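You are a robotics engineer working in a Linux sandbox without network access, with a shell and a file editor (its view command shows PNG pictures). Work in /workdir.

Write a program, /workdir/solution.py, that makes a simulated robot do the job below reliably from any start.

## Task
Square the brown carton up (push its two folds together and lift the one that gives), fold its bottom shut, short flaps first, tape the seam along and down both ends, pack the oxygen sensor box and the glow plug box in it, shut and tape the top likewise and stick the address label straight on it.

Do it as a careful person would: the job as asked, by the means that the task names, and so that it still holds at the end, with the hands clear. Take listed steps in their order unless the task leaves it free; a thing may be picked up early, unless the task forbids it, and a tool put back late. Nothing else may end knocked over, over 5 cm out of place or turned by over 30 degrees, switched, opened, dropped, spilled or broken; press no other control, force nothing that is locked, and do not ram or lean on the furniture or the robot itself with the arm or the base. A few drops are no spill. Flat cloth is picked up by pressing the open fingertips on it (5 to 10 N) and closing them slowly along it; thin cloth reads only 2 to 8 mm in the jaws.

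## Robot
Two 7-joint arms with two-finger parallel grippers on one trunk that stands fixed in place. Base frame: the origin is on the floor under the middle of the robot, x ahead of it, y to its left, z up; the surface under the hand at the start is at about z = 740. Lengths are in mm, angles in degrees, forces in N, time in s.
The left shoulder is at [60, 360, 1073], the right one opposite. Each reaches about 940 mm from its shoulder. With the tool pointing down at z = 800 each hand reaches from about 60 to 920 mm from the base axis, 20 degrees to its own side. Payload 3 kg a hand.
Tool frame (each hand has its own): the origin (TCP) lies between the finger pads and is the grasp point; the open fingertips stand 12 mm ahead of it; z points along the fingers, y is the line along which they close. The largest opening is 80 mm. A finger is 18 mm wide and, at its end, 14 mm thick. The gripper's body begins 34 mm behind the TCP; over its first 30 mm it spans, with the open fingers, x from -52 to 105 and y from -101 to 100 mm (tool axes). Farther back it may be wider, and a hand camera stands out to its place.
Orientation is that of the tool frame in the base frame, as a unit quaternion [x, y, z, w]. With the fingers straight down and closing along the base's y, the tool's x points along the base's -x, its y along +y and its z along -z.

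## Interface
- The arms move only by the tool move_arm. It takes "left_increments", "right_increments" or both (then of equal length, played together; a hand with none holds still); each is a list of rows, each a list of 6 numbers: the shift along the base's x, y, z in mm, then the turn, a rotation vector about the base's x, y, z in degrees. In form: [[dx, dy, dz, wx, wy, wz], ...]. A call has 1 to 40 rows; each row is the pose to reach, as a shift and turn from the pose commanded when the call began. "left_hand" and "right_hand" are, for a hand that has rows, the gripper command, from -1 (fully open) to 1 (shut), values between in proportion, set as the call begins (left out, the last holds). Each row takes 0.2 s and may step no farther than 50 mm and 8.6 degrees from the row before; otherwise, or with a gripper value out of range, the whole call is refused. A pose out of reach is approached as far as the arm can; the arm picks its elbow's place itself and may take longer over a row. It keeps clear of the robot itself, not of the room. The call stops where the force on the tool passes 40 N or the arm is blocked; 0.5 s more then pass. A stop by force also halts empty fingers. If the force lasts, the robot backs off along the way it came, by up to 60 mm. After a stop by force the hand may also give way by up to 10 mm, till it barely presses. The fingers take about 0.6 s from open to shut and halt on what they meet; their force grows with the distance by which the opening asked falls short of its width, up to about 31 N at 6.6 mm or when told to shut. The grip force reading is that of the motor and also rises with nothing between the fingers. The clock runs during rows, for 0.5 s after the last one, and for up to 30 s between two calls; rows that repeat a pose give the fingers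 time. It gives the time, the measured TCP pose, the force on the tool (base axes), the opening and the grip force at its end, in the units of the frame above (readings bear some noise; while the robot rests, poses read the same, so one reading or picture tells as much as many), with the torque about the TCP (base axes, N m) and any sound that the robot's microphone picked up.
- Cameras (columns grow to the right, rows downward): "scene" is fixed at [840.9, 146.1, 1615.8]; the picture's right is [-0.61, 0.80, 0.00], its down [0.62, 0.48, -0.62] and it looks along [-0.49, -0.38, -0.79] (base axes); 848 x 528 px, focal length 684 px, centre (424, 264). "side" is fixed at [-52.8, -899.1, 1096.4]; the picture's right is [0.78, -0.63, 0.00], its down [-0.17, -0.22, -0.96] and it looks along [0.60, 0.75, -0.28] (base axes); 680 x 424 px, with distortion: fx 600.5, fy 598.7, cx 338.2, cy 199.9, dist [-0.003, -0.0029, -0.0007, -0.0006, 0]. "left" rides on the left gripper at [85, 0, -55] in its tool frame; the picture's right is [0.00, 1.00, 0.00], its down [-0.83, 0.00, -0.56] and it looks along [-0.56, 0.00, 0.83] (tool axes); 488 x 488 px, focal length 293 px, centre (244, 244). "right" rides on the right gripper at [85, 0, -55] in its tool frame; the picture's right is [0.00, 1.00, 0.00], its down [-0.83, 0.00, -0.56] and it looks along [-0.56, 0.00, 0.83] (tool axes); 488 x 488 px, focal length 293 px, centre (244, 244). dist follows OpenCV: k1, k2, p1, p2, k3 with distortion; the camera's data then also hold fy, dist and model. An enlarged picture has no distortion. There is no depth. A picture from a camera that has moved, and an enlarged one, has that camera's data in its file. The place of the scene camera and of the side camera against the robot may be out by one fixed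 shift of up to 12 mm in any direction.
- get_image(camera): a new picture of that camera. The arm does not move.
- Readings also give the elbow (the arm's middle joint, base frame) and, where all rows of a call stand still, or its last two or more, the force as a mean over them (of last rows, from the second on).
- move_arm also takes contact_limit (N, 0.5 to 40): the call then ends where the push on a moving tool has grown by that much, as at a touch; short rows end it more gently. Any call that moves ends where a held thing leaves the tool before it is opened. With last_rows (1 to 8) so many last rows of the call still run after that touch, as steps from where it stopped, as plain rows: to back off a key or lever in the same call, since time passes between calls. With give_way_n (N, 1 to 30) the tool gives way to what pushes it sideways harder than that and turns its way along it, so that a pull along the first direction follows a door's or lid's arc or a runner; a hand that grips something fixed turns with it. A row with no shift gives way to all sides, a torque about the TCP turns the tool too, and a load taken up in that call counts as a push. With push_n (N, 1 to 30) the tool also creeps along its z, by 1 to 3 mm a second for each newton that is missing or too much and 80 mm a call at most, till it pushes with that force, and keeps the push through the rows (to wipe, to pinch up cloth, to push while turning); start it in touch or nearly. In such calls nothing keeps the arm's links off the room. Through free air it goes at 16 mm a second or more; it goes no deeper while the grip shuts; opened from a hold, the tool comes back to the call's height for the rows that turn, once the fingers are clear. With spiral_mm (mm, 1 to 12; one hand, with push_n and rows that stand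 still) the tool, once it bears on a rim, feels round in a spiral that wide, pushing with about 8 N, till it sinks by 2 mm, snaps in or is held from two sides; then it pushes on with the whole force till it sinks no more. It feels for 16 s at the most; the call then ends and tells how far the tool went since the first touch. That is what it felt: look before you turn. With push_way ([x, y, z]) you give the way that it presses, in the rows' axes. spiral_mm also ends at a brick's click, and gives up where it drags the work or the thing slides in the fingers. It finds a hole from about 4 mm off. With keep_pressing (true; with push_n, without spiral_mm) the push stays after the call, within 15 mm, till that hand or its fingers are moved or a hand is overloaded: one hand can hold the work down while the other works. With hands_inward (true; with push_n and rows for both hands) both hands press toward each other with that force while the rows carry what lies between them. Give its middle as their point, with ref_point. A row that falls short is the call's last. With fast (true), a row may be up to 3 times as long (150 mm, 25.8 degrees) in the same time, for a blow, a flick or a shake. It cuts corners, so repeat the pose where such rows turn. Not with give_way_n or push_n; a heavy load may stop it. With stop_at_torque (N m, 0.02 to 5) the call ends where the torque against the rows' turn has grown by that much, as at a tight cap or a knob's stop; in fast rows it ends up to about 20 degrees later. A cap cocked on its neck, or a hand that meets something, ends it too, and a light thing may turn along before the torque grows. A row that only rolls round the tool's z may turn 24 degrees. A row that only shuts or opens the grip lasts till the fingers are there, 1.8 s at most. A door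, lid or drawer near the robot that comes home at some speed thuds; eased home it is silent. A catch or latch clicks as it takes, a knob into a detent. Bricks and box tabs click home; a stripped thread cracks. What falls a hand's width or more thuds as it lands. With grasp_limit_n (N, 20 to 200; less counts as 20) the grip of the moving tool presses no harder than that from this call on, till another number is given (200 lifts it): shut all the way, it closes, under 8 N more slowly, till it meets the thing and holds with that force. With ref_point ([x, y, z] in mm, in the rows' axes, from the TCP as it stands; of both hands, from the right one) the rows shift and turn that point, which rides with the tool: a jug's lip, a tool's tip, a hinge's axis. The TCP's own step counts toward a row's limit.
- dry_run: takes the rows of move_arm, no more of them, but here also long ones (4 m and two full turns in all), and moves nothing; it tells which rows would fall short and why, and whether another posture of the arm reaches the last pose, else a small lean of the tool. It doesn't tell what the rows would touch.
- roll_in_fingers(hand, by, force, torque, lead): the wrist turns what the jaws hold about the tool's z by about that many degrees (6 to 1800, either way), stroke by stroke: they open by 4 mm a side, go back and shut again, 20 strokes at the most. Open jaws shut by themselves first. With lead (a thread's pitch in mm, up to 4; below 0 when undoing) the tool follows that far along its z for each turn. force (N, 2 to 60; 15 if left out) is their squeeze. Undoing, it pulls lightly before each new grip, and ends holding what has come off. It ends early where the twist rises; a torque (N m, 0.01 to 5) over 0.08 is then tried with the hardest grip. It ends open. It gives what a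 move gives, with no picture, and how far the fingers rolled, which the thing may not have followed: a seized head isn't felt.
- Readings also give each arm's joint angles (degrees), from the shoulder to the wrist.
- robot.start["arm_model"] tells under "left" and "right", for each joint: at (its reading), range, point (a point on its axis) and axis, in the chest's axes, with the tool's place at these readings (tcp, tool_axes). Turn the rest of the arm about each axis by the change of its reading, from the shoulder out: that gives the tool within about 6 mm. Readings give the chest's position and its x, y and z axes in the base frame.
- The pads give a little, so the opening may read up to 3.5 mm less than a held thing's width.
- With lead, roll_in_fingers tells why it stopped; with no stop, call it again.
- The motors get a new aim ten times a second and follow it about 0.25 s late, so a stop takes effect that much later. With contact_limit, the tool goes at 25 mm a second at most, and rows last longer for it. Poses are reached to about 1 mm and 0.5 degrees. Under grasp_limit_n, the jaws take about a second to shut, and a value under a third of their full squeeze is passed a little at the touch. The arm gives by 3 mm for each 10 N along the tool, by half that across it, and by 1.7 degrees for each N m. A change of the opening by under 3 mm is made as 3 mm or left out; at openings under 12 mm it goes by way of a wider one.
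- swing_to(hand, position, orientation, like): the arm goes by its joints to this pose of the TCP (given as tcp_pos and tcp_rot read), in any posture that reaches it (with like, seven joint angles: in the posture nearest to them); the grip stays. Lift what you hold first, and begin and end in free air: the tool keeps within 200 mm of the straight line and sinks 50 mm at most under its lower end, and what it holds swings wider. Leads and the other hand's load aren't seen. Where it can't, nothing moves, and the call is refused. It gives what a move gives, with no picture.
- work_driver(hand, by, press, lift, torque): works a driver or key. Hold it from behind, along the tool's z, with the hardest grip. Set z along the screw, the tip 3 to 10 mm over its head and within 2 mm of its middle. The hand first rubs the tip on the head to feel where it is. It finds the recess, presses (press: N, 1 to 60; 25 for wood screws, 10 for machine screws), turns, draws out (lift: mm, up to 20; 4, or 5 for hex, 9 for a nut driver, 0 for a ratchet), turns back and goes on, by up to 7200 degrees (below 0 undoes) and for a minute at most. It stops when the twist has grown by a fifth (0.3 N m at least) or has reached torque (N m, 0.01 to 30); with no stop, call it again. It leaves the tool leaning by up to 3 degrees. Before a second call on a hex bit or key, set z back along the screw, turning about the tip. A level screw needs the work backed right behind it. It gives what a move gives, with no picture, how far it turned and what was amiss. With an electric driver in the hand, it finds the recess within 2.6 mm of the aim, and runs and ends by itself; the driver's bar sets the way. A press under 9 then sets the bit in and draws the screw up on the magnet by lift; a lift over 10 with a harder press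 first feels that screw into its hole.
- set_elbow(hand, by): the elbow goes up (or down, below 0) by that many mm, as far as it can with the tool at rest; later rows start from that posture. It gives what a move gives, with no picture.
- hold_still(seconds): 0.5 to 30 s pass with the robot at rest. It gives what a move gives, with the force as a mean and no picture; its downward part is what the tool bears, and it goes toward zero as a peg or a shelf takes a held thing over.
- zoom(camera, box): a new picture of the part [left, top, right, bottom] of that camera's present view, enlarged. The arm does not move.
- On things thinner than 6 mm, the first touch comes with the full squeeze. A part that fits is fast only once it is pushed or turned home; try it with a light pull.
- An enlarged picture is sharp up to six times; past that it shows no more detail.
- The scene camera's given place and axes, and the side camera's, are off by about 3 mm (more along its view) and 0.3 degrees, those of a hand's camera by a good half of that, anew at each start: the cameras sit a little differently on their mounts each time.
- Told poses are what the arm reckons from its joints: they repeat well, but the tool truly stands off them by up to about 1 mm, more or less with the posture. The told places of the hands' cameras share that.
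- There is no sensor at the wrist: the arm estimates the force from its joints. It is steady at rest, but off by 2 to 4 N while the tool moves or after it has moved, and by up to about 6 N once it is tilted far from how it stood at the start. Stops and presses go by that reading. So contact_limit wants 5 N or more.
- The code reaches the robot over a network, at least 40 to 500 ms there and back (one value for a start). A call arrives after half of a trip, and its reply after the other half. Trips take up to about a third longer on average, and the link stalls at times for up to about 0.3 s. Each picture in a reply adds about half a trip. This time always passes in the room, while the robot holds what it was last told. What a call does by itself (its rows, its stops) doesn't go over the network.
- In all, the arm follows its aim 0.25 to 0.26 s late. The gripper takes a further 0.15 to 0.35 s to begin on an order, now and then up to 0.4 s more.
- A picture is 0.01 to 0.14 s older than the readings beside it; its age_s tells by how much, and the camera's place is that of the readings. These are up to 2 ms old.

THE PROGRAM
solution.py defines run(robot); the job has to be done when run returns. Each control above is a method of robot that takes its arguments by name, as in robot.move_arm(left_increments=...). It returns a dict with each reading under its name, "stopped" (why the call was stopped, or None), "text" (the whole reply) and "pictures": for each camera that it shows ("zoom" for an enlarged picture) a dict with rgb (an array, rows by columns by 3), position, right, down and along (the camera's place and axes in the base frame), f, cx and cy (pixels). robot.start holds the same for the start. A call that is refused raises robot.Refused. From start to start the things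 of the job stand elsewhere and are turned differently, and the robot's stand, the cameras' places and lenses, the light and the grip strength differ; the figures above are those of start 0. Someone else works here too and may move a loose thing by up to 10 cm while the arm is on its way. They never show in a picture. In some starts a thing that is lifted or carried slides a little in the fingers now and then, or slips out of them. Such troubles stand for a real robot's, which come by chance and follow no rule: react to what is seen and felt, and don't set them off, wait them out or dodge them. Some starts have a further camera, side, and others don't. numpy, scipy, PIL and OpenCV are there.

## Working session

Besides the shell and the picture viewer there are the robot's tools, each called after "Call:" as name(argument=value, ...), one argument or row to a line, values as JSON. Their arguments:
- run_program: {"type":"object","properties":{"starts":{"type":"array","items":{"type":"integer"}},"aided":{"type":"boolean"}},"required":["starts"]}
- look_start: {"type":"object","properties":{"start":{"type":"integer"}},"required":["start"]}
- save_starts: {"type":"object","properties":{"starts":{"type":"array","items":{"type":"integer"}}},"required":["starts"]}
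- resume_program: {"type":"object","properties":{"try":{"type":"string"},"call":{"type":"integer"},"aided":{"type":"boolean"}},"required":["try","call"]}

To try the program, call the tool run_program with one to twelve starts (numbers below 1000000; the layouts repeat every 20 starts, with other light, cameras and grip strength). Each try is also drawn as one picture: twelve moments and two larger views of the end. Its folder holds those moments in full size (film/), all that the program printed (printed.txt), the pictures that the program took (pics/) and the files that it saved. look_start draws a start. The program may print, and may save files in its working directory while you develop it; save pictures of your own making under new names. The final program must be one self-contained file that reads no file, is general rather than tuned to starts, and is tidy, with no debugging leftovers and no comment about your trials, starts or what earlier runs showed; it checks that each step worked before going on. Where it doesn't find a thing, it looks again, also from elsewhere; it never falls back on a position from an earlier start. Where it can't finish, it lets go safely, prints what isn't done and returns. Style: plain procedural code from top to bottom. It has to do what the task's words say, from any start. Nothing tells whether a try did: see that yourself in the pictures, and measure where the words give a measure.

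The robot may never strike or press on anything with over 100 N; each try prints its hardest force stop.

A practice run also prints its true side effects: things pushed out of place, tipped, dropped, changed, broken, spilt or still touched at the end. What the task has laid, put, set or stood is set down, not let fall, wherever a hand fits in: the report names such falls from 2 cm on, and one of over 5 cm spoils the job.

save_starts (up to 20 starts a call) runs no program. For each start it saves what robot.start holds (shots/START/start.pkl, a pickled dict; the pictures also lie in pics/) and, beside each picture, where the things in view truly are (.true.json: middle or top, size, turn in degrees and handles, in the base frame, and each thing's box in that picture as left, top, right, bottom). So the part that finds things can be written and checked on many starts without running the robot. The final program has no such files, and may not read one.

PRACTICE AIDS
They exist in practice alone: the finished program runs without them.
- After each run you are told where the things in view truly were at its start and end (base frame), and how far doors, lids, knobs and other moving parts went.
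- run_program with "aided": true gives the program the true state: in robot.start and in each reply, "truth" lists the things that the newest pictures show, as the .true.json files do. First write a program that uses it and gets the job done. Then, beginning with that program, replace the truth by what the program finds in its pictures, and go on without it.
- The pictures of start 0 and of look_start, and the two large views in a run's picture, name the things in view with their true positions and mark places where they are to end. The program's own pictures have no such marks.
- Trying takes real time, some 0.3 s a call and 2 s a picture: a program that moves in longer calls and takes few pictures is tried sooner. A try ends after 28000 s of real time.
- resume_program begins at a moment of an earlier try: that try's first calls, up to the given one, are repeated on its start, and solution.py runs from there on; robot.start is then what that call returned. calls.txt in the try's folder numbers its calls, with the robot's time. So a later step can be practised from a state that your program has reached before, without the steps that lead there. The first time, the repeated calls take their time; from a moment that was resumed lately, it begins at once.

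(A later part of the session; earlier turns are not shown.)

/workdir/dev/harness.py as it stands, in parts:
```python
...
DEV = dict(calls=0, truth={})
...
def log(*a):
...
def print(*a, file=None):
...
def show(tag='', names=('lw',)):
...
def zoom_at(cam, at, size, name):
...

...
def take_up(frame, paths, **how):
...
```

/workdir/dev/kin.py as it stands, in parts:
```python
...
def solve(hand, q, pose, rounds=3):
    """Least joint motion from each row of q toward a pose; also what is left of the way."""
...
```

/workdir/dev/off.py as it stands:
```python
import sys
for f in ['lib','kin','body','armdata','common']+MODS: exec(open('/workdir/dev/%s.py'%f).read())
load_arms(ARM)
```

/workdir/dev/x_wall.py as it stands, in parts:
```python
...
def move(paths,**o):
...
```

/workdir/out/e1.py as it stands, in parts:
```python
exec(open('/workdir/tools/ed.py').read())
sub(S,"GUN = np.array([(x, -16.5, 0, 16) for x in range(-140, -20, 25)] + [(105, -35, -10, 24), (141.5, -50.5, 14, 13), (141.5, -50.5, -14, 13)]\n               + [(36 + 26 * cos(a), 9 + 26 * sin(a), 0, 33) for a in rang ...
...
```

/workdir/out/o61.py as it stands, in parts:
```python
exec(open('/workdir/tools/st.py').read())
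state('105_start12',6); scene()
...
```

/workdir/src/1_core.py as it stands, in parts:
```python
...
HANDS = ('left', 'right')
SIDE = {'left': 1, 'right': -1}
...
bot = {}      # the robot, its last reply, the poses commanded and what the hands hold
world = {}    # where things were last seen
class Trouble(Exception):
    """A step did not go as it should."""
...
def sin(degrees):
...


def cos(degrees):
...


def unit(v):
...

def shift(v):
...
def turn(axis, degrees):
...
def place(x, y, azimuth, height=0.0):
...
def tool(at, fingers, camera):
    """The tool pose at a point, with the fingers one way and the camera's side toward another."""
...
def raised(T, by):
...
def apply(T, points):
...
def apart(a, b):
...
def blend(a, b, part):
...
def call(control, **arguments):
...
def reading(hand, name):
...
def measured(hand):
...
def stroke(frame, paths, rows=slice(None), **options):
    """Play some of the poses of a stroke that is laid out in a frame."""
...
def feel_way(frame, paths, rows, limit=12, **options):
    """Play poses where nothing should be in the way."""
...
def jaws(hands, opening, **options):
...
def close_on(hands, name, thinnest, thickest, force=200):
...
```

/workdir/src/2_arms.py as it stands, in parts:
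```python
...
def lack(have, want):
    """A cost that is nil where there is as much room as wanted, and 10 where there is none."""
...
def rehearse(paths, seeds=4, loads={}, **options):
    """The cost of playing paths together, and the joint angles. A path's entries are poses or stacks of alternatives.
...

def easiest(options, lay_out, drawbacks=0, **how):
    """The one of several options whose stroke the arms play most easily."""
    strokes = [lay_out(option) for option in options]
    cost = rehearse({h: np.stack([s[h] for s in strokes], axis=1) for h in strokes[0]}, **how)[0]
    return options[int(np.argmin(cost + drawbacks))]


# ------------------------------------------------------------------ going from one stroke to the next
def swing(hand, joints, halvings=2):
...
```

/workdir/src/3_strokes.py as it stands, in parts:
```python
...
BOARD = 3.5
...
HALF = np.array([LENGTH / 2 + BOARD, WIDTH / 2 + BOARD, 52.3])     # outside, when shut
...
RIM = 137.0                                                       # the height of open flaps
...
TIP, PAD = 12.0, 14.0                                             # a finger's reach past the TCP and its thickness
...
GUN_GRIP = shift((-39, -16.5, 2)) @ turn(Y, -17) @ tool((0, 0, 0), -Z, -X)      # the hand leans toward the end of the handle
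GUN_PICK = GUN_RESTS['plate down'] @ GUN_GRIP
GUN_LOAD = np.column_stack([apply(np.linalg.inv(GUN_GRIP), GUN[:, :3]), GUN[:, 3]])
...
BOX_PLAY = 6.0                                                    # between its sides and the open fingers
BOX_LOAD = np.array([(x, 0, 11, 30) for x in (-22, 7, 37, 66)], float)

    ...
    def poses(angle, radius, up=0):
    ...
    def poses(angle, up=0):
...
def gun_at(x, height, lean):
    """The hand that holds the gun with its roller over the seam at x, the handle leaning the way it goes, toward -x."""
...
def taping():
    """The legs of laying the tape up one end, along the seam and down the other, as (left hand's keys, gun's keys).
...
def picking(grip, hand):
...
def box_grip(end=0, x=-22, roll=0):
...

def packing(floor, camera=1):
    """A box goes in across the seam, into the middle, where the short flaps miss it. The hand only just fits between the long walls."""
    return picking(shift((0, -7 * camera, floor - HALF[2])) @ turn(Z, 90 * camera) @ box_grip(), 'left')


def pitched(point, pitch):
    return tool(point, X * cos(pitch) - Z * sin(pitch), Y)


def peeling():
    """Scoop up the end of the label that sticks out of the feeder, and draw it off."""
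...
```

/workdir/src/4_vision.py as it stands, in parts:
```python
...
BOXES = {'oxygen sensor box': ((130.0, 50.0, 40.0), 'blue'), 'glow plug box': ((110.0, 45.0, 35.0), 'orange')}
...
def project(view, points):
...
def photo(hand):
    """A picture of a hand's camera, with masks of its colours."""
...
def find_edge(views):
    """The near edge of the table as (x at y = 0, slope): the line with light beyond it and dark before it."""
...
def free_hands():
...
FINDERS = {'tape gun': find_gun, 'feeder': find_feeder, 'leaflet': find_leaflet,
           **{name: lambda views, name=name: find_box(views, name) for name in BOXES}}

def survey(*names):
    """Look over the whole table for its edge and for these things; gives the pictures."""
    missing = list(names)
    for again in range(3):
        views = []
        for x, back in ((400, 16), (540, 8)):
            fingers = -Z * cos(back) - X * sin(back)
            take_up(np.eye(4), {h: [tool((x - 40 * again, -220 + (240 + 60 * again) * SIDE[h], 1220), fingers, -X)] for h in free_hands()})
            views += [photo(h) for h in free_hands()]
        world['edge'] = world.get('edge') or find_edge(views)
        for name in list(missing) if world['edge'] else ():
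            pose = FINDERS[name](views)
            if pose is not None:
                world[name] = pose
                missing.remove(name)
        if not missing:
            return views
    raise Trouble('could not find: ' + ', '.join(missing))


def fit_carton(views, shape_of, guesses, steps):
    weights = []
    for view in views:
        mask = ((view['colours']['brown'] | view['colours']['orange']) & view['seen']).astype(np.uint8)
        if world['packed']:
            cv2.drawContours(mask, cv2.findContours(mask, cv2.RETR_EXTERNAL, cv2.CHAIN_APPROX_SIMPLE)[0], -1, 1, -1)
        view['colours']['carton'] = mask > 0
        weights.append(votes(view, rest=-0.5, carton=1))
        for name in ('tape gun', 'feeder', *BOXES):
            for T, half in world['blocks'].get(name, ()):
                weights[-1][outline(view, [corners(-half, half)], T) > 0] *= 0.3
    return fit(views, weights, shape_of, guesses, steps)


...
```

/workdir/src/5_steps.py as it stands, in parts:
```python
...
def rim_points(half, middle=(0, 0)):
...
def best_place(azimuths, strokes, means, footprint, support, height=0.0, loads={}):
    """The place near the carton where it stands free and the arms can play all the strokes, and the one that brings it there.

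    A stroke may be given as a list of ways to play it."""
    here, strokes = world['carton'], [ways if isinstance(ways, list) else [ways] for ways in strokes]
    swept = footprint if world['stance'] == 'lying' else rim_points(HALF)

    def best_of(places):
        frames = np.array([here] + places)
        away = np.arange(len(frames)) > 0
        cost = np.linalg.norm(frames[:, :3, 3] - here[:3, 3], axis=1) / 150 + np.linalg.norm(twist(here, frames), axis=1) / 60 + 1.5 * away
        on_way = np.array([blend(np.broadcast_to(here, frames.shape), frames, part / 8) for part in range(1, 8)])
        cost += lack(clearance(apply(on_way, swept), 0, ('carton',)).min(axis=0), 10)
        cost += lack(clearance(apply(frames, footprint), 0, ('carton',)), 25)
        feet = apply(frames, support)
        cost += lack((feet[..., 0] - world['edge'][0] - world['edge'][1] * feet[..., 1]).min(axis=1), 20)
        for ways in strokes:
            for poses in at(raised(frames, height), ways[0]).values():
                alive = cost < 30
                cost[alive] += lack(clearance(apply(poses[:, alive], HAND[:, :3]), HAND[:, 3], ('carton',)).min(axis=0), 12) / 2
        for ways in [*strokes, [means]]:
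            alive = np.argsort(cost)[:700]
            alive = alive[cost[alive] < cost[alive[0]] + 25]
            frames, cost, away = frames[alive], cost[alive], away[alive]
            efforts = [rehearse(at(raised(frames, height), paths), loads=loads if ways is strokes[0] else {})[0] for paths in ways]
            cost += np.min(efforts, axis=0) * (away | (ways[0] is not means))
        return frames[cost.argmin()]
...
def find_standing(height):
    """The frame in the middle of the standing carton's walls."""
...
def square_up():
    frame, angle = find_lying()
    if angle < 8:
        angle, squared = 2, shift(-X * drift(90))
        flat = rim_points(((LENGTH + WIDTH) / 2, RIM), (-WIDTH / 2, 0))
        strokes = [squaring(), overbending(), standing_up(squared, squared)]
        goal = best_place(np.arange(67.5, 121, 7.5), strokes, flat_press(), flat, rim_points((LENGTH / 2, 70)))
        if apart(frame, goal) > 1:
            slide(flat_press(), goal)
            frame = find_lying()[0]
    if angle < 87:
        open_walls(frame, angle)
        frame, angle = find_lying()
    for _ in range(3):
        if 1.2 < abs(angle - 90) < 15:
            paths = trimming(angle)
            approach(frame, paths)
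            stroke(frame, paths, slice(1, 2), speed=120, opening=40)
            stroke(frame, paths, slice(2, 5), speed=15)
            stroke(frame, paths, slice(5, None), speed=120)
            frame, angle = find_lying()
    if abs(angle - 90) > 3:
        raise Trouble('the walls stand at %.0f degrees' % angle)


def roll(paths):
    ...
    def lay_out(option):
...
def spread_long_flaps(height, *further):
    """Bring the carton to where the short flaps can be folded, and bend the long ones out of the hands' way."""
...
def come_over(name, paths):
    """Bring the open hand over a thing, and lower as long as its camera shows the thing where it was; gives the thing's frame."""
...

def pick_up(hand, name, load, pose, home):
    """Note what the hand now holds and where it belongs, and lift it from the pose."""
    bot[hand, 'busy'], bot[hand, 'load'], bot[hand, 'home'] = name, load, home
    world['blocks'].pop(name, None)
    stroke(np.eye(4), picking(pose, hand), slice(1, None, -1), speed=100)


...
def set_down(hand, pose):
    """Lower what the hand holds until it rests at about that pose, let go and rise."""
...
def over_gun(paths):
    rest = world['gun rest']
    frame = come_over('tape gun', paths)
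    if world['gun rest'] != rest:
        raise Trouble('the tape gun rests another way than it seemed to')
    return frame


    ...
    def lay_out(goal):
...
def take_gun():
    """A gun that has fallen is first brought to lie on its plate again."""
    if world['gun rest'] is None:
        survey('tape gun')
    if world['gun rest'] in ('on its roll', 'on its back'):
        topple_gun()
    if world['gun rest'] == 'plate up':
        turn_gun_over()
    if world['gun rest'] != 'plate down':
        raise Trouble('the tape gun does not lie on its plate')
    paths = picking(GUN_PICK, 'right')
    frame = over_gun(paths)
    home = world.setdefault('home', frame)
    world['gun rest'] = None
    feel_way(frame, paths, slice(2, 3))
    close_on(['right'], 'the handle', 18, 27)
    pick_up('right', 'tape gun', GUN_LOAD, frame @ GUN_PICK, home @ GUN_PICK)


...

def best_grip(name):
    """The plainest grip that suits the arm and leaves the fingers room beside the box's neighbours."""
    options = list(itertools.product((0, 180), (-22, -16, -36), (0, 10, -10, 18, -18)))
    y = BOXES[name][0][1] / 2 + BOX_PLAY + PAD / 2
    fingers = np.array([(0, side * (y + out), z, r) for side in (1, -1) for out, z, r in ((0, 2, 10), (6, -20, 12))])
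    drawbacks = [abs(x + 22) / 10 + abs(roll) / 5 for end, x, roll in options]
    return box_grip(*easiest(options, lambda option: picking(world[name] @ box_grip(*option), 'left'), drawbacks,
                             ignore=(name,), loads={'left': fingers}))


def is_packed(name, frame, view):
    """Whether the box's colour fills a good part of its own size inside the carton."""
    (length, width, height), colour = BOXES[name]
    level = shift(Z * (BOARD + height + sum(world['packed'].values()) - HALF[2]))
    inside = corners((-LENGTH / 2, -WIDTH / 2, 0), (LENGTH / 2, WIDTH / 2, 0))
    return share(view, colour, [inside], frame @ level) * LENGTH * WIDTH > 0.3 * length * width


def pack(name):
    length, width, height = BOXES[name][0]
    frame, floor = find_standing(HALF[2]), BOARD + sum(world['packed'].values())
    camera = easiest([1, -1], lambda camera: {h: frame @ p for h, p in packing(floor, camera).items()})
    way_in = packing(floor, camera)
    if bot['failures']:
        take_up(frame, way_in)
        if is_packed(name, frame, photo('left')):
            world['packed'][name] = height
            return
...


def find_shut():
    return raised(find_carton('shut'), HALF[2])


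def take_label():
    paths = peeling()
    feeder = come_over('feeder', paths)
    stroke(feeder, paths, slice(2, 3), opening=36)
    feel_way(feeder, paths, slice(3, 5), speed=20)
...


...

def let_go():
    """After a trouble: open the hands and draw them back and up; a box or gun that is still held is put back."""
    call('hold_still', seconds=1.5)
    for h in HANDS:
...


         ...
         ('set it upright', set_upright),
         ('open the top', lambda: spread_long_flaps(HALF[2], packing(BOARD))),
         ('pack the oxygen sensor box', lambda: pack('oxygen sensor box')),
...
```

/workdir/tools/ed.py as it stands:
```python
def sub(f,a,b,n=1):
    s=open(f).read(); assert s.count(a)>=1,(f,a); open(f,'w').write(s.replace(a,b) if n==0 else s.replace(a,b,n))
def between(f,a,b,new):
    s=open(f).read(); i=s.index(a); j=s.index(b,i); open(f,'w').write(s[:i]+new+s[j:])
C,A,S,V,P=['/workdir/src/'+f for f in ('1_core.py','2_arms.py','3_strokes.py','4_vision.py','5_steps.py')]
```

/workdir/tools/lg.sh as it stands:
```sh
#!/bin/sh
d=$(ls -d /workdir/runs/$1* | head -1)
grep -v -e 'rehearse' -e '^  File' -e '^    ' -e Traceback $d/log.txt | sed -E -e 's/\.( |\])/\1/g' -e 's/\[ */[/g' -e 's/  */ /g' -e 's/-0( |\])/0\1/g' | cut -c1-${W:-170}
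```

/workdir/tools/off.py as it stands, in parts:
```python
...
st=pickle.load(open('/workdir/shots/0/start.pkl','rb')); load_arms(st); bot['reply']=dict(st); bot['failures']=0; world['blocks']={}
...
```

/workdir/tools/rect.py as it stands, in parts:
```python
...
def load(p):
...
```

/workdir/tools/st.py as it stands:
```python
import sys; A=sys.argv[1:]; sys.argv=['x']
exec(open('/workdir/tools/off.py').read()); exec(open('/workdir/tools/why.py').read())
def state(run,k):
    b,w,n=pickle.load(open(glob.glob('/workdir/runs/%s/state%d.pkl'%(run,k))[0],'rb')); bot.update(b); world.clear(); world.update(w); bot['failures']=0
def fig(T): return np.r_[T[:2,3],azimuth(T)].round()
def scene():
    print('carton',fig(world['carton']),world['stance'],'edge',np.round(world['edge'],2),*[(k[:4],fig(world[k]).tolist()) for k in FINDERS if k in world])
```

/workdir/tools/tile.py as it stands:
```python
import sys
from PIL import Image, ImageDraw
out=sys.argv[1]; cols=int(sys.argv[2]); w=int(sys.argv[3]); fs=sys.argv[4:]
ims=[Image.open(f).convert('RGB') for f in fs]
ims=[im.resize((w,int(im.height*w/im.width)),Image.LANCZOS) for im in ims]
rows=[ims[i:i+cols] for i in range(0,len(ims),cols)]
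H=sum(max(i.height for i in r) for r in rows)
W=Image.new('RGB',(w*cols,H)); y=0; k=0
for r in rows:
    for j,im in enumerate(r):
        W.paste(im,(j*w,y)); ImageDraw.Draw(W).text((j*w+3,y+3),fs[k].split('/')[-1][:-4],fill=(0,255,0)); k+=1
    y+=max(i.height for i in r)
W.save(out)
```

```bash
cd /workdir
cat > tools/c.sh <<'E'
#!/bin/sh
# c.sh RUN FROM TO [width] [L|R]: log lines of these calls
W=400 /workdir/tools/lg.sh $1 | awk -v a=$2 -v b=$3 '/^ #/{n=substr($1,2)+0} n>=a&&n<=b' | sed -E 's/\| .*//; s/move_ //' | { case "$5" in L) sed -E 's/ R\[[^]]*\] F\[[^]]*\] o[.0-9]*//';; R) sed -E 's/L\[[^]]*\] F\[[^]]*\] o[.0-9]* //; s/\(\[[^]]*\], /(/';; *) cat;; esac; } | cut -c1-${4:-130} | head -70
E
chmod +x tools/c.sh
cat > out/e2.py <<'E'
exec(open('/workdir/tools/ed.py').read())
between(A,"def easiest(","# ------------------------------------------------------------------ going",'''def efforts(options, lay_out, **how):
    """The cost of the stroke that each of several options gives."""
    strokes = [lay_out(option) for option in options]
    return rehearse({h: np.stack([s[h] for s in strokes], axis=1) for h in strokes[0]}, **how)[0]


def easiest(options, lay_out, **how):
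    return options[int(np.argmin(efforts(options, lay_out, **how)))]


''')
between(S,"def packing(","def pitched",'''def packing(floor, camera=1, hand='left'):
    """A box goes in across the seam, into the middle, where the short flaps miss it. The hand only just fits between the long walls."""
    return picking(shift((0, -7 * camera, floor - HALF[2])) @ turn(Z, 90 * camera) @ box_grip(), hand)


''')
sub(S,"BOX_LOAD =","BOX_ROOM = np.array([(0, y, 0) for y in (-100, 0, 100)], float)   # the span of the hand that takes it\nBOX_LOAD =")
between(V,"def survey(","def fit_carton",'''def overview(again=0):
    views = []
    for x, back in ((400, 16), (540, 8)):
        fingers = -Z * cos(back) - X * sin(back)
        take_up(np.eye(4), {h: [tool((x - 40 * again, -220 + (240 + 60 * again) * SIDE[h], 1220), fingers, -X)] for h in free_hands()})
        if min(reading(h, 'opening') for h in free_hands()) < 75:
            jaws(free_hands(), 80)
        views += [photo(h) for h in free_hands()]
    return views


def spot(names, views):
    """Note where these things lie; gives those that do not show."""
    found = {name: FINDERS[name](views) for name in names}
    world.update({name: pose for name, pose in found.items() if pose is not None})
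    return [name for name in names if found[name] is None]


def survey(*names):
    """Look over the whole table for its edge and for these things; gives the pictures."""
    for again in range(3):
        views = overview(again)
        world['edge'] = world.get('edge') or find_edge(views)
        if world['edge']:
            names = spot(names, views)
            if not names:
                return views
    raise Trouble('could not find the ' + (', the '.join(names) or 'table'))


def look_round():
    """Loose things may have been moved since they were last seen."""
    rest = world.get('gun rest')
    spot([name for name in ('tape gun', *BOXES) if name in world['blocks']], overview())
    world['gun rest'] = rest


''')
sub(P,"    swept = footprint if world['stance'] == 'lying' else rim_points(HALF)\n",
"    swept = footprint if world['stance'] == 'lying' else rim_points(HALF)\n    to_pack = [name for name in BOXES if name in world['blocks'] and world['stance'] == 'upright']\n")
sub(P,"        feet = apply(frames, support)\n","""        for name in to_pack:
            out = np.abs(apply(np.linalg.inv(frames) @ world[name], BOX_ROOM)) - HALF
            cost += 2 * lack(np.linalg.norm(np.maximum(out, 0), axis=-1).min(axis=1), 65)
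        feet = apply(frames, support)
""")
sub(P,"""        raise Trouble('the walls stand at %.0f degrees' % angle)
""","""        raise Trouble('the walls stand at %.0f degrees' % angle)
    look_round()
""")
sub(P,"""def pick_up(hand,""","""def lower_onto(name, frame, paths, **options):
    \"\"\"Bring the fingers down astride a thing, and see that it still lies between them.\"\"\"
    (hand, poses), = paths.items()
    feel_way(frame, paths, slice(2, 3), **options)
    found = FINDERS[name]([photo(hand)])
    if found is None or apart(found @ poses[2], frame @ poses[2]) > 25:
        raise Trouble('the %s has been moved' % name)


def pick_up(hand,""")
sub(P,"""    home = world.setdefault('home', frame)
    world['gun rest'] = None
    feel_way(frame, paths, slice(2, 3))
    close_on(['right'], 'the handle', 18, 27)
    pick_up('right', 'tape gun', GUN_LOAD, frame @ GUN_PICK, home @ GUN_PICK)
""","""    lower_onto('tape gun', frame, paths)
    world['gun rest'] = None
    close_on(['right'], 'the handle', 18, 27)
    pick_up('right', 'tape gun', GUN_LOAD, frame @ GUN_PICK, world.setdefault('home', frame) @ GUN_PICK)
""")
between(P,"def best_grip(","def is_packed",'''def open_top():
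    look_round()
    spread_long_flaps(HALF[2], packing(BOARD))


def best_grip(name):
    """The cost, the hand and the plainest grip that suits its arm and leaves the fingers room beside the box's neighbours."""
    options = list(itertools.product((0, 180), (-22, -16, -36), (0, 10, -10, 18, -18)))
    y = BOXES[name][0][1] / 2 + BOX_PLAY + PAD / 2
    fingers = np.array([(0, side * (y + out), z, r) for side in (1, -1) for out, z, r in ((0, 2, 10), (6, -20, 12))])
    choices = []
    for h in HANDS:
        costs = efforts(options, lambda option: picking(world[name] @ box_grip(*option), h), ignore=(name,), loads={h: fingers})
        choices += [(cost + abs(x + 22) / 10 + abs(roll) / 5 + (h == 'right'), h, (end, x, roll)) for cost, (end, x, roll) in zip(costs, options)]
    cost, hand, option = min(choices)
    return cost, hand, box_grip(*option)


''')
between(P,"def pack(name)","def find_shut",'''def way_in(hand, frame):
    floor = BOARD + sum(world['packed'].values())
    return packing(floor, easiest([1, -1], lambda camera: {hand: frame @ packing(floor, camera)['left']}), hand)


def pack(name):
    length, width, height = BOXES[name][0]
    frame = find_standing(HALF[2])
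    if name not in world['blocks']:
        take_up(frame, way_in('left', frame))
        if is_packed(name, frame, photo('left')):
            world['packed'][name] = height
            return
        survey(name)
    if best_grip(name)[0] > 10:
        spread_long_flaps(HALF[2], packing(BOARD))
        frame = find_standing(HALF[2])
    cost, hand, grip = best_grip(name)
    paths, inward, seen = picking(grip, hand), way_in(hand, frame), world[name]
    box = come_over(name, paths, follow=False)
    lower_onto(name, box, paths, opening=width + 2 * BOX_PLAY)
    close_on([hand], 'the ' + name, height - 5, width + 8, 20)
    upright = reading(hand, 'opening') > (width + height) / 2
    pick_up(hand, name, BOX_LOAD, box @ grip, box @ grip)
    take_up(frame, inward, loads={hand: BOX_LOAD})
    if move({hand: raised(frame @ inward[hand][2], 14)}, contact_limit=15):
        raise Trouble('the %s met something on its way in' % name)
    set_down(hand, frame @ inward[hand][2])
    if not is_packed(name, frame, photo(hand)):
        raise Trouble('the %s is not where it was put' % name)
    world['packed'][name] = height if upright else width


''')
sub(P,"""         ('open the top', lambda: spread_long_flaps(HALF[2], packing(BOARD))),""","""         ('open the top', open_top),""")
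sub(P,"""                let_go()
            return step()""","""                let_go()
                look_round()
            return step()""")
E
python3 out/e2.py; sed -n '/^def come_over/,/^def lower_onto/p' src/5_steps.py | head -5; tools/c.sh 106_start32 168 200 110 R
```

```text
def come_over(name, paths):
    """Bring the open hand over a thing, and lower as long as its camera shows the thing where it was; gives the thing's frame."""
    (hand, poses), = paths.items()
    for _ in range(4):
        take_up(world[name], paths, ignore=(name,))
 #168 R[567 -68 1240] F[-1 0 -4] o21.8 (408, 43) gap30 
hover left bottom up 257 0
 #170 R[567 -67 1240] F[-1 0 -5] o21.8 (408, 43) 
 #171 R[567 -67 1240] F[-1 -1 -5] o21.8 (408, 43) 
 #172 R[554 -78 1062] F[0 1 -5] o21.8 (383, 42) 
 #173 R[532 -99 1127] F[-1 -1 -7] o21.8 ['heard: rip, rip, rip'] (358, 43) 
 #174 R[531 -99 1126] F[-2 -1 -6] o21.8 (358, 43) 
 #175 R[531 -99 1124] F[-1 -1 -6] o21.8 (358, 43) 
 #176 R[531 -99 1122] F[-2 -1 -6] o21.8 (357, 43) 
 #177 R[531 -99 1119] F[-1 0 -6] o21.8 (357, 43) 
 #178 R[531 -98 1118] F[-1 -1 -6] o21.8 (357, 43) 
 #179 R[531 -99 1117] F[-2 0 1] o21.8 (358, 43) 
 #180 R[508 -120 1115] F[1 1 4] o21.8 ['heard: rip'] (330, 43) 
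 #181 R[483 -141 1112] F[1 0 2] o21.8 ['heard: rip'] (303, 43) gap40 
 #182 R[484 -141 1112] F[0 -1 3] o21.8 (304, 43) 
 #183 R[443 -177 1118] F[0 1 6] o21.8 ['heard: rip'] (254, 43) 
 #184 R[394 -220 1120] F[0 0 1] o21.8 ['heard: rip, rip'] (201, 43) 
 #185 R[344 -264 1114] F[2 1 5] o21.8 ['heard: rip'] (158, 43) 
 #186 R[344 -264 1114] F[0 2 7] o21.8 (158, 43) gap19 
 #187 R[344 -264 1114] F[1 0 7] o21.8 (159, 43) gap22 
 #188 R[314 -289 1113] F[0 1 2] o21.8 ['heard: rip'] (133, 43) 
 #189 R[284 -316 1110] F[0 0 2] o21.8 ['heard: rip'] (107, 43) 
 #190 R[201 -390 1009] F[-4 -5 -4] o21.8 ['heard: rip'] (23, 43) 
 #191 R[201 -390 972] F[-7 -8 -3] o21.8 (22, 43) 
 #192 R[258 -339 1049] F[-3 -2 -7] o22.2 ['heard: snap'] (67, 43) 
 #193 R[250 -346 1169] F[0 1 -5] o22.2 (88, 43) 
note direct room -2
 #194 swing R[483 -514 1205] F[1 0 -3] o21.8 (302, 43) 
 #195 swing R[436 -669 1000] F[0 -1 -4] o21.8 (238, 43) 
 #196 R[436 -667 1001] F[0 -1 -4] o21.8 (238, 43) 
 #197 R[436 -668 792] F[-2 -1 -2] o21.8 (278, 43) 
 #198 R[436 -668 770] F[-2 0 1] o21.8 ["stopped in row 10 (right hand): the force on the tool changed by as mu
 #199 R[436 -668 770] F[-1 -1 2] o55.9 (285, 0) 
 #200 R[435 -668 841] F[0 -2 0] o55.9 
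```

```bash
cd /workdir; cat > out/e3.py <<'E'
exec(open('/workdir/tools/ed.py').read())
between(P,"def come_over(","def lower_onto",'''def come_over(name, plan):
    """Bring the open hand over a thing, and lower as long as its camera shows the thing where it was; gives the stroke planned."""
    for _ in range(4):
        paths = plan()
        (hand, poses), = paths.items()
        take_up(world[name], paths, ignore=(name,))
        jaws([hand], 80)
        for row in range(2):
            expected = world[name]
            feel_way(expected, paths, slice(row, row + 1))
            found = FINDERS[name]([photo(hand)])
            if found is None or apart(found @ poses[2], expected @ poses[2]) > 20:
                break
            world[name] = blend(expected, found, 0.5) if row else found
        else:
            return paths
        stroke(expected, paths, slice(1), speed=120)
        if found is None:
            survey(name)
        else:
            world[name] = found
    raise Trouble('could not get over the ' + name)


''')
sub(P,"""    frame = come_over('tape gun', paths)
    if world['gun rest'] != rest:
        raise Trouble('the tape gun rests another way than it seemed to')
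    return frame
""","""    come_over('tape gun', lambda: paths)
    if world['gun rest'] != rest:
        raise Trouble('the tape gun rests another way than it seemed to')
    return world['tape gun']
""")
sub(P,"""    paths = peeling()
    feeder = come_over('feeder', paths)
""","""    paths, feeder = come_over('feeder', peeling), world['feeder']
""")
sub(P,'''    """The cost, the hand and the plainest grip that suits its arm and leaves the fingers room beside the box's neighbours."""''',
'''    """The cost and the stroke of the plainest grip that suits an arm and leaves the fingers room beside the box's neighbours."""''')
sub(P,"""    return cost, hand, box_grip(*option)
""","""    return cost, picking(box_grip(*option), hand)


def plan_picking(name):
    cost, paths = best_grip(name)
    if cost > 10:
        spread_long_flaps(HALF[2], packing(BOARD))
        find_standing(HALF[2])
        cost, paths = best_grip(name)
    return paths
""")
between(P,"    if best_grip(name)[0] > 10:","    close_on([hand], 'the ' + name","""    paths = come_over(name, lambda: plan_picking(name))
    (hand, poses), = paths.items()
    frame, grip = raised(world['carton'], HALF[2]), world[name] @ poses[2]
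    inward = way_in(hand, frame)
    lower_onto(name, world[name], paths, opening=width + 2 * BOX_PLAY)
""")
sub(P,"BOX_LOAD, box @ grip, box @ grip)","BOX_LOAD, grip, grip)")
E
python3 out/e3.py; grep -n -e '^ tape' -e 'note taped' runs/106_start32/log.txt | head -12 | cut -c1-140; python3 tools/pics.py 106_start32 6 | tail -3; W=300 tools/lg.sh 106_start38 | sed -n '/^STEP 5/,/^STEP 7/p' | grep -e place -e '^ carton' | cut -c1-130
```

```text
310: tape left 73 74 72 70 71 69 69 69 71 69 67 67 65 64 64 61 58 56 52 49 45 39 35
311: tape right 13 9 7 8 12 18 23 27 32 36 40 44 46 49 51 54 57 59 60 61 62 62 66
312: tape left 27 25 25 25 25 24
313: tape right 8 7 4 1 0 0
314:note taped False
351: tape left 78 72 70 70 70 68 66 66 67 65 65 65 63 64 62 61 61 61 61 60 60 61 62
352: tape right 14 10 6 7 12 18 25 32 37 41 45 48 50 51 51 53 54 55 57 59 60 60 64
353: tape left 6 6 6 7 7 6
354: tape right 10 8 5 2 1 1
355:note taped True
780: tape left 76 70 70 72 68 66 63 64 63 61 59 58 55 56 53 51 51 50 49 50 49 51 54
781: tape right 12 18 23 31 37 41 44 46 49 52 54 56 57 60 61 62 64 65 66 66 66 66 67
/workdir/runs/106_start32/pics/187_left.png /workdir/runs/106_start32/pics/188_right.png /workdir/runs/106_start32/pics/193_right.png /workdir/runs/106_start32/pics/195_right.png /workdir/runs/106_start32/pics/204_left.png /workdir/runs/106_start32/pics/241_right.png /workdir/runs/106_start32/pics/246_left.png /workdir/runs/106_start32/pics/247_right.png /workdir/runs/106_start32/pics/251_left.png /workdir/runs/106_start32/pics/252_right.png /workdir/runs/106_start32/pics/257_right.png /workdir/runs/106_start32/pics/260_right.png /workdir/runs/106_start32/pics/272_left.png /workdir/runs/106_start32/pics/273_right.png /workdir/runs/106_start32/pics/278_left.png /workdir/runs/106_start32/pics/279_right.png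 /workdir/runs/106_start32/pics/283_left.png /workdir/runs/106_start32/pics/284_right.png /workdir/runs/106_start32/pics/288_left.png /workdir/runs/106_start32/pics/289_right.png /workdir/runs/106_start32/pics/295_right.png /workdir/runs/106_start32/pics/297_right.png /workdir/runs/106_start32/pics/310_right.png
 place [430 -193 40] 24s
 carton bottom up [427.6 -192 38.8] [92.7 90.3 -6.8 -6.2 -0.2] true front [375.0, -125.0, 876.0] yaw -141.0 tilt 90 mid [429.5 -19
 carton bottom up [427.3 -191.3 38.2] [90.1 98.7 53.6 54.8 -0.2] true front [376.0, -123.0, 876.0] yaw -142.0 tilt 90 mid [429.5 -
 carton bottom up [433.7 -191.6 41.7] [82.1 103.5 81 81.4 -0.3] true front [378.0, -127.0, 876.0] yaw -138.0 tilt 90 mid [435.5 -1
```

```bash
cd /workdir; ls runs/106_start32/pics/ | grep png | sed -n '30,44p' | tr '\n' ' '; python3 tools/tile.py out/t.png 2 600 runs/106_start32/pics/251_left.png runs/106_start32/pics/252_right.png; grep -h '^ tape' runs/10[46]_start*/log.txt | awk 'NF==8' | awk '{print $2,$3,$4,$5,$6,$7,$8}' | sort -k5 -n | head -24 | tr '\n' ';'
```

```text
136_left.png 137_right.png 149_left.png 150_right.png 155_left.png 156_right.png 169_left.png 170_right.png 174_left.png 175_right.png 187_left.png 188_right.png 193_right.png 195_right.png 204_left.png right 0 0 1 0 0 1;right 1 0 0 0 1 1;right 1 1 0 1 1 2;right 8 7 4 1 0 0;right 10 8 5 2 1 1;right 68 49 16 3 2 1;right 14 9 4 5 5 5;left 15 13 7 6 7 7;right 15 10 4 6 6 5;right 8 7 6 6 7 8;left 10 5 4 7 6 5;left 14 8 7 7 6 7;left 6 6 6 7 7 6;left 6 6 6 7 7 7;left 7 7 7 7 7 8;right 4 5 6 7 6 5;left 14 10 8 8 8 8;left 4 5 7 8 5 3;left 6 6 7 8 8 9;left 6 6 8 8 8 8;left 6 7 8 8 8 8;left 7 7 8 8 8 7;left 8 8 8 8 7 8;left 8 9 9 8 7 8;
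```

View /workdir/out/t.png

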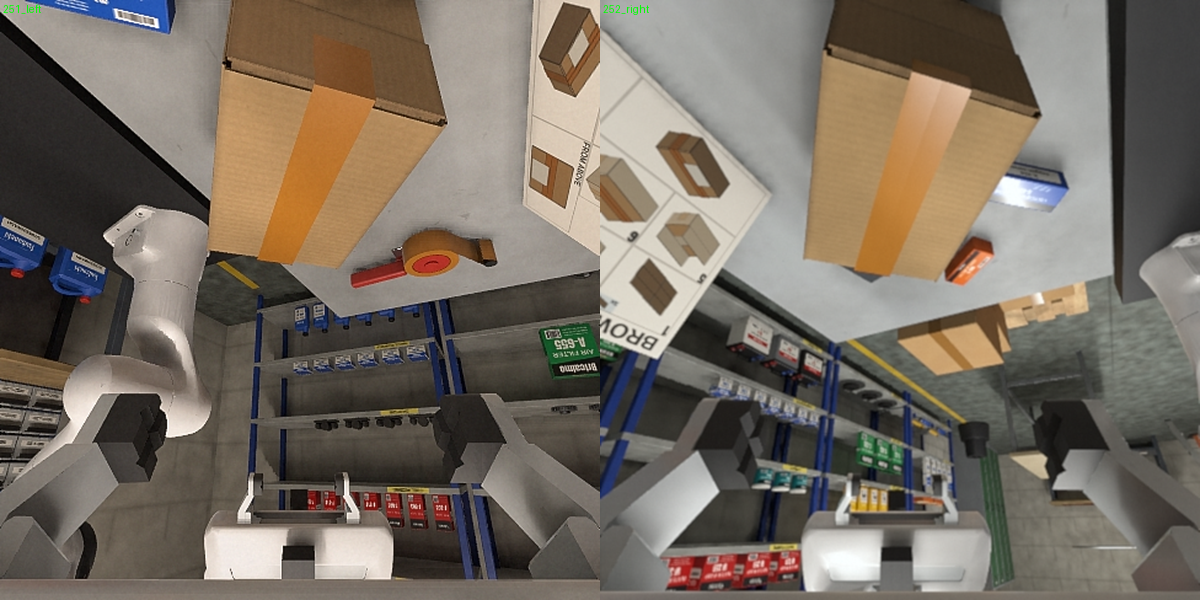

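```bash
cd /workdir; cat > tools/tails.py <<'E'
# tails.py out.png RUNGLOB... : rectified end walls (first | last) of each tape check
import re,json
exec(open('/workdir/tools/st.py').read())
def events(d):
    out=[]; f=None
    for l in open(d+'/log.txt'):
        m=re.match(r' carton (bottom up|upright) \[([^]]*)\]',l)
        if m: f=place(*map(float,m.group(2).split()),RIM if m.group(1)=='bottom up' else HALF[2])
        if l.startswith('note taped'): out.append((f,l.split()[-1]))
    return out
tiles=[]
for g in A[1:]:
  for d in sorted(glob.glob('/workdir/runs/'+g)):
    if not glob.glob(d+'/log.txt'): continue
    js=[(j,json.load(open(j))) for j in sorted(glob.glob(d+'/pics/*.json'))]; used=set()
    for f,ok in events(d):
        t=apply(f,Z*HALF[2]).ravel(); pair=[]
        for hand,s in (('left',1),('right',-1)):
            c=[(j,v) for j,v in js if j.endswith(hand+'.json') and j not in used and abs(np.linalg.norm(t-v['position'])-380)<6 and unit(t-v['position'])@v['along']>0.96 and abs(unit(t-v['position'])@v['right'])<0.012]
            if not c: pair.append(np.zeros((105,105,3),np.uint8)); continue
            j,v=c[0]; used.add(j); v={k:np.array(x) if isinstance(x,list) else x for k,x in v.items()}; im=cv2.imread(j[:-4]+'png')
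            dz,y=np.meshgrid(np.arange(0,70,2/3),np.arange(-35,35,2/3),indexing='ij')
            px=project(v,apply(f,np.stack(np.broadcast_arrays(s*HALF[0],y,HALF[2]-dz),-1))).astype(np.float32)
            r=cv2.remap(im,px-0.5,None,cv2.INTER_LINEAR).astype(np.float32); r=np.clip((r/np.median(r[-15:].reshape(-1,3),axis=0)-1)*330+128,0,255).astype(np.uint8)
            for k in (20,40,60): r[int(k*1.5),:6]=255
            pair.append(r[:105,:105])
        T=np.hstack(pair+[np.zeros((105,4,3),np.uint8)]); cv2.putText(T,d.split('/')[-1].replace('start','')+('b' if f[2,3]>850 else 't')+ok[0],(8,102),0,0.4,(0,255,255),1); tiles.append(T)
n=6; tiles+=[np.zeros_like(tiles[0])]*(-len(tiles)%n)
cv2.imwrite(A[0],np.vstack([np.hstack(tiles[i:i+n]) for i in range(0,len(tiles),n)]))
E
python3 tools/tails.py out/t.png '106_*' '104_*'
```

```text
(no output)
```

View /workdir/out/t.png

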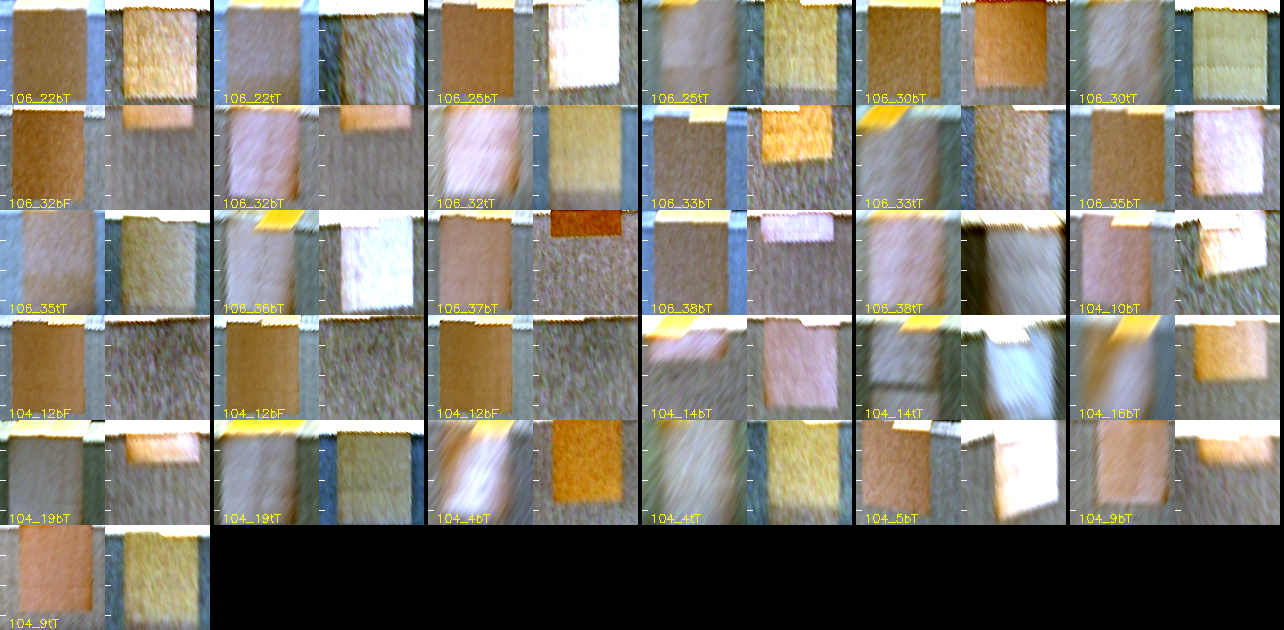

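```bash
cd /workdir; cat > out/o62.py <<'E'
import re
exec(open('/workdir/tools/st.py').read())
print('nominal',[gun_at(*k)[:3,3].round() for k in ((-119,8.5,30),(-125,-35,75),(-125,-37,40))])
def vec(s): return np.array(s.split(),float)
for d in sorted(glob.glob('/workdir/runs/106_*'))+[ '/workdir/runs/104_start%d'%k for k in (4,5,9,10,14,16,19)]:
    rows=[]; f=None
    for l in open(d+'/log.txt'):
        m=re.match(r' carton (bottom up|upright) \[([^]]*)\]',l)
        if m: f=place(*vec(m.group(2)),RIM if m.group(1)=='bottom up' else HALF[2])
        m=re.match(r'  #(\d+) move_ L\[([^]]*)\] F\[([^]]*)\] o(\d+) R\[([^]]*)\] F\[([^]]*)\] o([\d.]+)(.*)',l)
        if m and f is not None and m.group(4) in('13','14') and 18<float(m.group(7))<30:
            g=re.search(r'\], (-?\d+), (\d+)\)',m.group(8)); R=f[:3,:3]
            rows.append((int(m.group(1)),(vec(m.group(2))-f[:3,3])@R,vec(m.group(3))@R,(vec(m.group(5))-f[:3,3])@R,vec(m.group(6))@R,m.group(7),m.group(8).count('rip'),m.group(8).count('snap'),g and g.groups(),f[2,3]>850))
    for i,r in enumerate(rows):
        if r[3][0]<-270 and rows[i-1][3][0]>-270 and r[9] and i+2<len(rows):
            p,c,e=rows[i-1],rows[i+1],rows[i+2]; I=lambda v:' '.join('%.0f'%x for x in v)
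            print(d[-11:].replace('start',''),'#%d'%r[0],'top',I(p[3]),'Fz%.0f'%(p[4][2]-e[4][2]),'| down',I(r[3]),'F',I(r[4]-e[4]),'Lx%.0f LF%.0f'%(r[1][0]-p[1][0],r[2][0]-p[2][0]),'o'+r[5],'r%d s%d'%r[6:8],r[8],'| cut Lx%.0f LF%.0f'%(c[1][0]-p[1][0],c[2][0]-p[2][0]),'r%d s%d'%c[6:8],'| s%d'%e[7])
E
python3 out/o62.py | tr -d "'"
```

```text
nominal [array([-180.,   -2.,  234.]), array([-291.,   -2.,   97.]), array([-215.,   -2.,  175.])]
106_22 #190 top -180 -3 236 Fz8 | down -291 -2 137 F -4 -0 3 Lx1 LF2 o22.1 r1 s0 (24, 29) | cut Lx3 LF5 r1 s0 | s1
106_22 #196 top -225 -2 295 Fz0 | down -336 -325 123 F -1 -1 0 Lx-1 LF-1 o22.1 r0 s0 (201, 29) | cut Lx-1 LF0 r0 s0 | s0
106_25 #191 top -179 -2 234 Fz7 | down -290 -3 131 F -3 -0 1 Lx0 LF1 o21.9 r1 s0 (20, 29) | cut Lx2 LF4 r1 s0 | s1
106_25 #197 top -225 -3 293 Fz-2 | down -358 -309 124 F 1 0 -1 Lx-1 LF-1 o21.9 r0 s0 (184, 28) | cut Lx-1 LF-1 r0 s0 | s0
106_30 #190 top -179 -2 234 Fz5 | down -290 -3 133 F -1 -0 2 Lx1 LF1 o22.0 r1 s0 (6, 44) | cut Lx2 LF6 r1 s0 | s1
106_32 #190 top -178 -3 233 Fz9 | down -289 -4 132 F -3 -2 3 Lx2 LF3 o21.8 r1 s0 (23, 43) | cut Lx3 LF6 r0 s0 | s1
106_32 #196 top -224 -3 292 Fz-6 | down -296 -367 124 F 1 -2 -5 Lx1 LF2 o21.8 r0 s0 (238, 43) | cut Lx0 LF2 r0 s0 | s0
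106_33 #190 top -179 -3 234 Fz9 | down -290 -5 132 F -3 -2 1 Lx1 LF1 o22.1 r1 s0 (25, 43) | cut Lx2 LF3 r1 s0 | s1
106_33 #196 top -225 -3 293 Fz-1 | down -287 -365 124 F 0 0 -1 Lx0 LF-1 o22.1 r0 s0 (246, 43) | cut Lx0 LF-1 r0 s0 | s0
106_35 #193 top -180 -3 236 Fz8 | down -292 -3 138 F 1 -1 4 Lx1 LF1 o22.1 r0 s0 (20, 23) | cut Lx1 LF3 r2 s0 | s0
106_36 #229 top -180 -3 236 Fz6 | down -290 -3 137 F -2 -1 0 Lx1 LF1 o22.0 r1 s0 (24, 34) | cut Lx3 LF4 r1 s0 | s1
106_36 #235 top -226 -2 295 Fz-5 | down -295 -227 124 F 2 -1 -1 Lx0 LF0 o22.0 r0 s0 (134, 34) | cut Lx0 LF-1 r0 s0 | s0
106_37 #190 top -176 -2 232 Fz12 | down -288 -2 126 F -2 -1 4 Lx3 LF5 o22.1 r1 s0 (24, 30) | cut Lx4 LF8 r0 s0 | s1
106_38 #190 top -179 -2 234 Fz6 | down -290 -3 133 F 2 -1 0 Lx1 LF1 o22.3 r1 s0 (9, 32) | cut Lx3 LF5 r0 s0 | s1
/104_4 #192 top -179 -2 234 Fz10 | down -290 -2 132 F -1 1 2 Lx1 LF1 o22.0 r1 s0 None | cut Lx2 LF4 r1 s0 | s1
/104_4 #198 top -225 -3 293 Fz1 | down -379 -328 124 F -0 1 -2 Lx-1 LF1 o22.0 r0 s0 None | cut Lx-1 LF0 r0 s0 | s0
/104_5 #190 top -179 -2 235 Fz8 | down -289 -1 138 F -2 0 1 Lx1 LF2 o22.1 r0 s0 None | cut Lx2 LF4 r2 s0 | s0
/104_9 #191 top -177 -2 234 Fz9 | down -288 -3 132 F -2 1 3 Lx3 LF2 o22.0 r1 s0 None | cut Lx4 LF4 r0 s0 | s1
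104_10 #221 top 150 -2 240 Fz9 | down -289 -1 127 F -2 -0 -1 Lx163 LF4 o21.9 r1 s0 None | cut Lx164 LF6 r1 s0 | s1
104_14 #191 top -179 -3 234 Fz7 | down -292 -3 128 F -4 -2 1 Lx1 LF3 o22.1 r1 s0 None | cut Lx1 LF3 r1 s0 | s0
104_16 #193 top -178 -2 234 Fz8 | down -288 -2 132 F -3 1 -1 Lx1 LF3 o22.1 r1 s0 None | cut Lx3 LF7 r1 s0 | s1
104_16 #199 top -224 -2 293 Fz-1 | down -371 -284 124 F 0 -1 -1 Lx0 LF1 o22.1 r0 s0 None | cut Lx0 LF0 r0 s0 | s0
104_19 #191 top -178 -2 235 Fz7 | down -290 -2 132 F -6 -1 2 Lx2 LF5 o22.0 r1 s0 None | cut Lx4 LF6 r0 s0 | s1
104_19 #197 top -225 -3 294 Fz-6 | down -319 -465 125 F 1 -1 -3 Lx0 LF-1 o22.0 r0 s0 None | cut Lx0 LF1 r0 s0 | s0
```

```bash
cd /workdir
cat tools/build.py; cat > dev/x_down.py <<'E'
def dump(k):
    b = {k: v for k, v in bot.items() if k != 'robot'}; b['reply'] = {k: v for k, v in b['reply'].items() if k not in ('pictures', 'truth')}
    pickle.dump((b, world, DEV['calls']), open('state%d.pkl' % k, 'wb')); log('DUMP', k, 'call', DEV['calls'])
_stroke = stroke
def stroke(frame, paths, rows=slice(None), **o):
    if len(paths.get('right', ())) == 5 and list(paths) == ['right'] and bot['right', 'busy']:
        world['x'] = frame, np.linalg.solve(gun_at(*taping()['down'][1][0]), paths['right'][0]); dump(99)
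        down(taping()['down'][1]); raise SystemError('end')
    return _stroke(frame, paths, rows, **o)
def report(frame, tag):
    t = DEV['truth']; g = t.get('red tape gun', {}); c = t.get('brown carton', {}); R = frame[:3, :3]
    hand = np.linalg.solve(frame, measured('right')) @ np.linalg.inv(GUN_GRIP)
    log('X', tag, 'gun', (np.array(g.get('centre', (0, 0, 0))) - frame[:3, 3]) @ R, 'by hand', hand[:3, 3], 'tilt', g.get('tilt'), 'fresh', 'red tape gun' in DEV['fresh'],
        'wall', (np.array(c['centre']) - frame[:3, 3]) @ R, c['yaw'], c['tilt'], 'F', reading('right', 'force') @ R, 'L', reading('left', 'force') @ R, 'rip' in bot['reply']['text'], 'snap' in bot['reply']['text'])
def down(keys):
    frame, slip = world['x']
    call('get_image', camera='scene'); log(DEV['truth'].get('red tape gun'))
    for i, (a, b) in enumerate(zip([taping()['third part'][1][-1]] + keys, keys)):
        n = 1 if i < 3 else 4
        for k in range(1, n + 1):
            key = np.add(a, np.subtract(b, a) * k / n)
            move({'right': frame @ gun_at(*key) @ slip}, speed=25); report(frame, key)
        if i > 2:
            for cam in ('scene', 'side'):
                if cam in bot['robot'].start['pictures'] or cam == 'scene':
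                    try: zoom_at(cam, apply(frame, np.array([[-135, 0, 50.]]))[0], 200, 'z%d%s' % (i, cam))
                    except Exception as e: log(repr(e)[:80])
            call('get_image', camera='scene')
E
python3 tools/build.py from=106_start37:6 last=7 extra=dev/x_down.py
```

```text
"""build.py [from=RUN:STEP] [last=N] [retry=1] [verbose=1] [extra=file] | final"""
import sys,glob,base64,pickle,ast
o=dict(a.split('=') for a in sys.argv[1:] if '=' in a)
s=''.join(open(f).read() for f in sorted(glob.glob('/workdir/src/[0-9]*.py')))
if 'final' not in sys.argv:
    state,first='',0
    if 'from' in o:
        r,first=o['from'].split(':'); d=sorted(glob.glob("/workdir/runs/%s*"%r),key=len)[0]
        raw=open('%s/state%s.pkl'%(d,first),'rb').read(); state=base64.b64encode(raw).decode()
        print('resume',d.split('/')[-1],'call',pickle.loads(raw)[2])
    s+='\nSTATE=%r\nFIRST,LAST,RETRY,VERBOSE=%s,%s,%s,%s\n'%(state,first,o.get('last',99),o.get('retry',0),o.get('verbose',0))+open('/workdir/dev/harness.py').read()
    if 'extra' in o: s+=open(o['extra']).read()
ast.parse(s); open('/workdir/solution.py','w').write(s)
resume 106_start37 call 148
```

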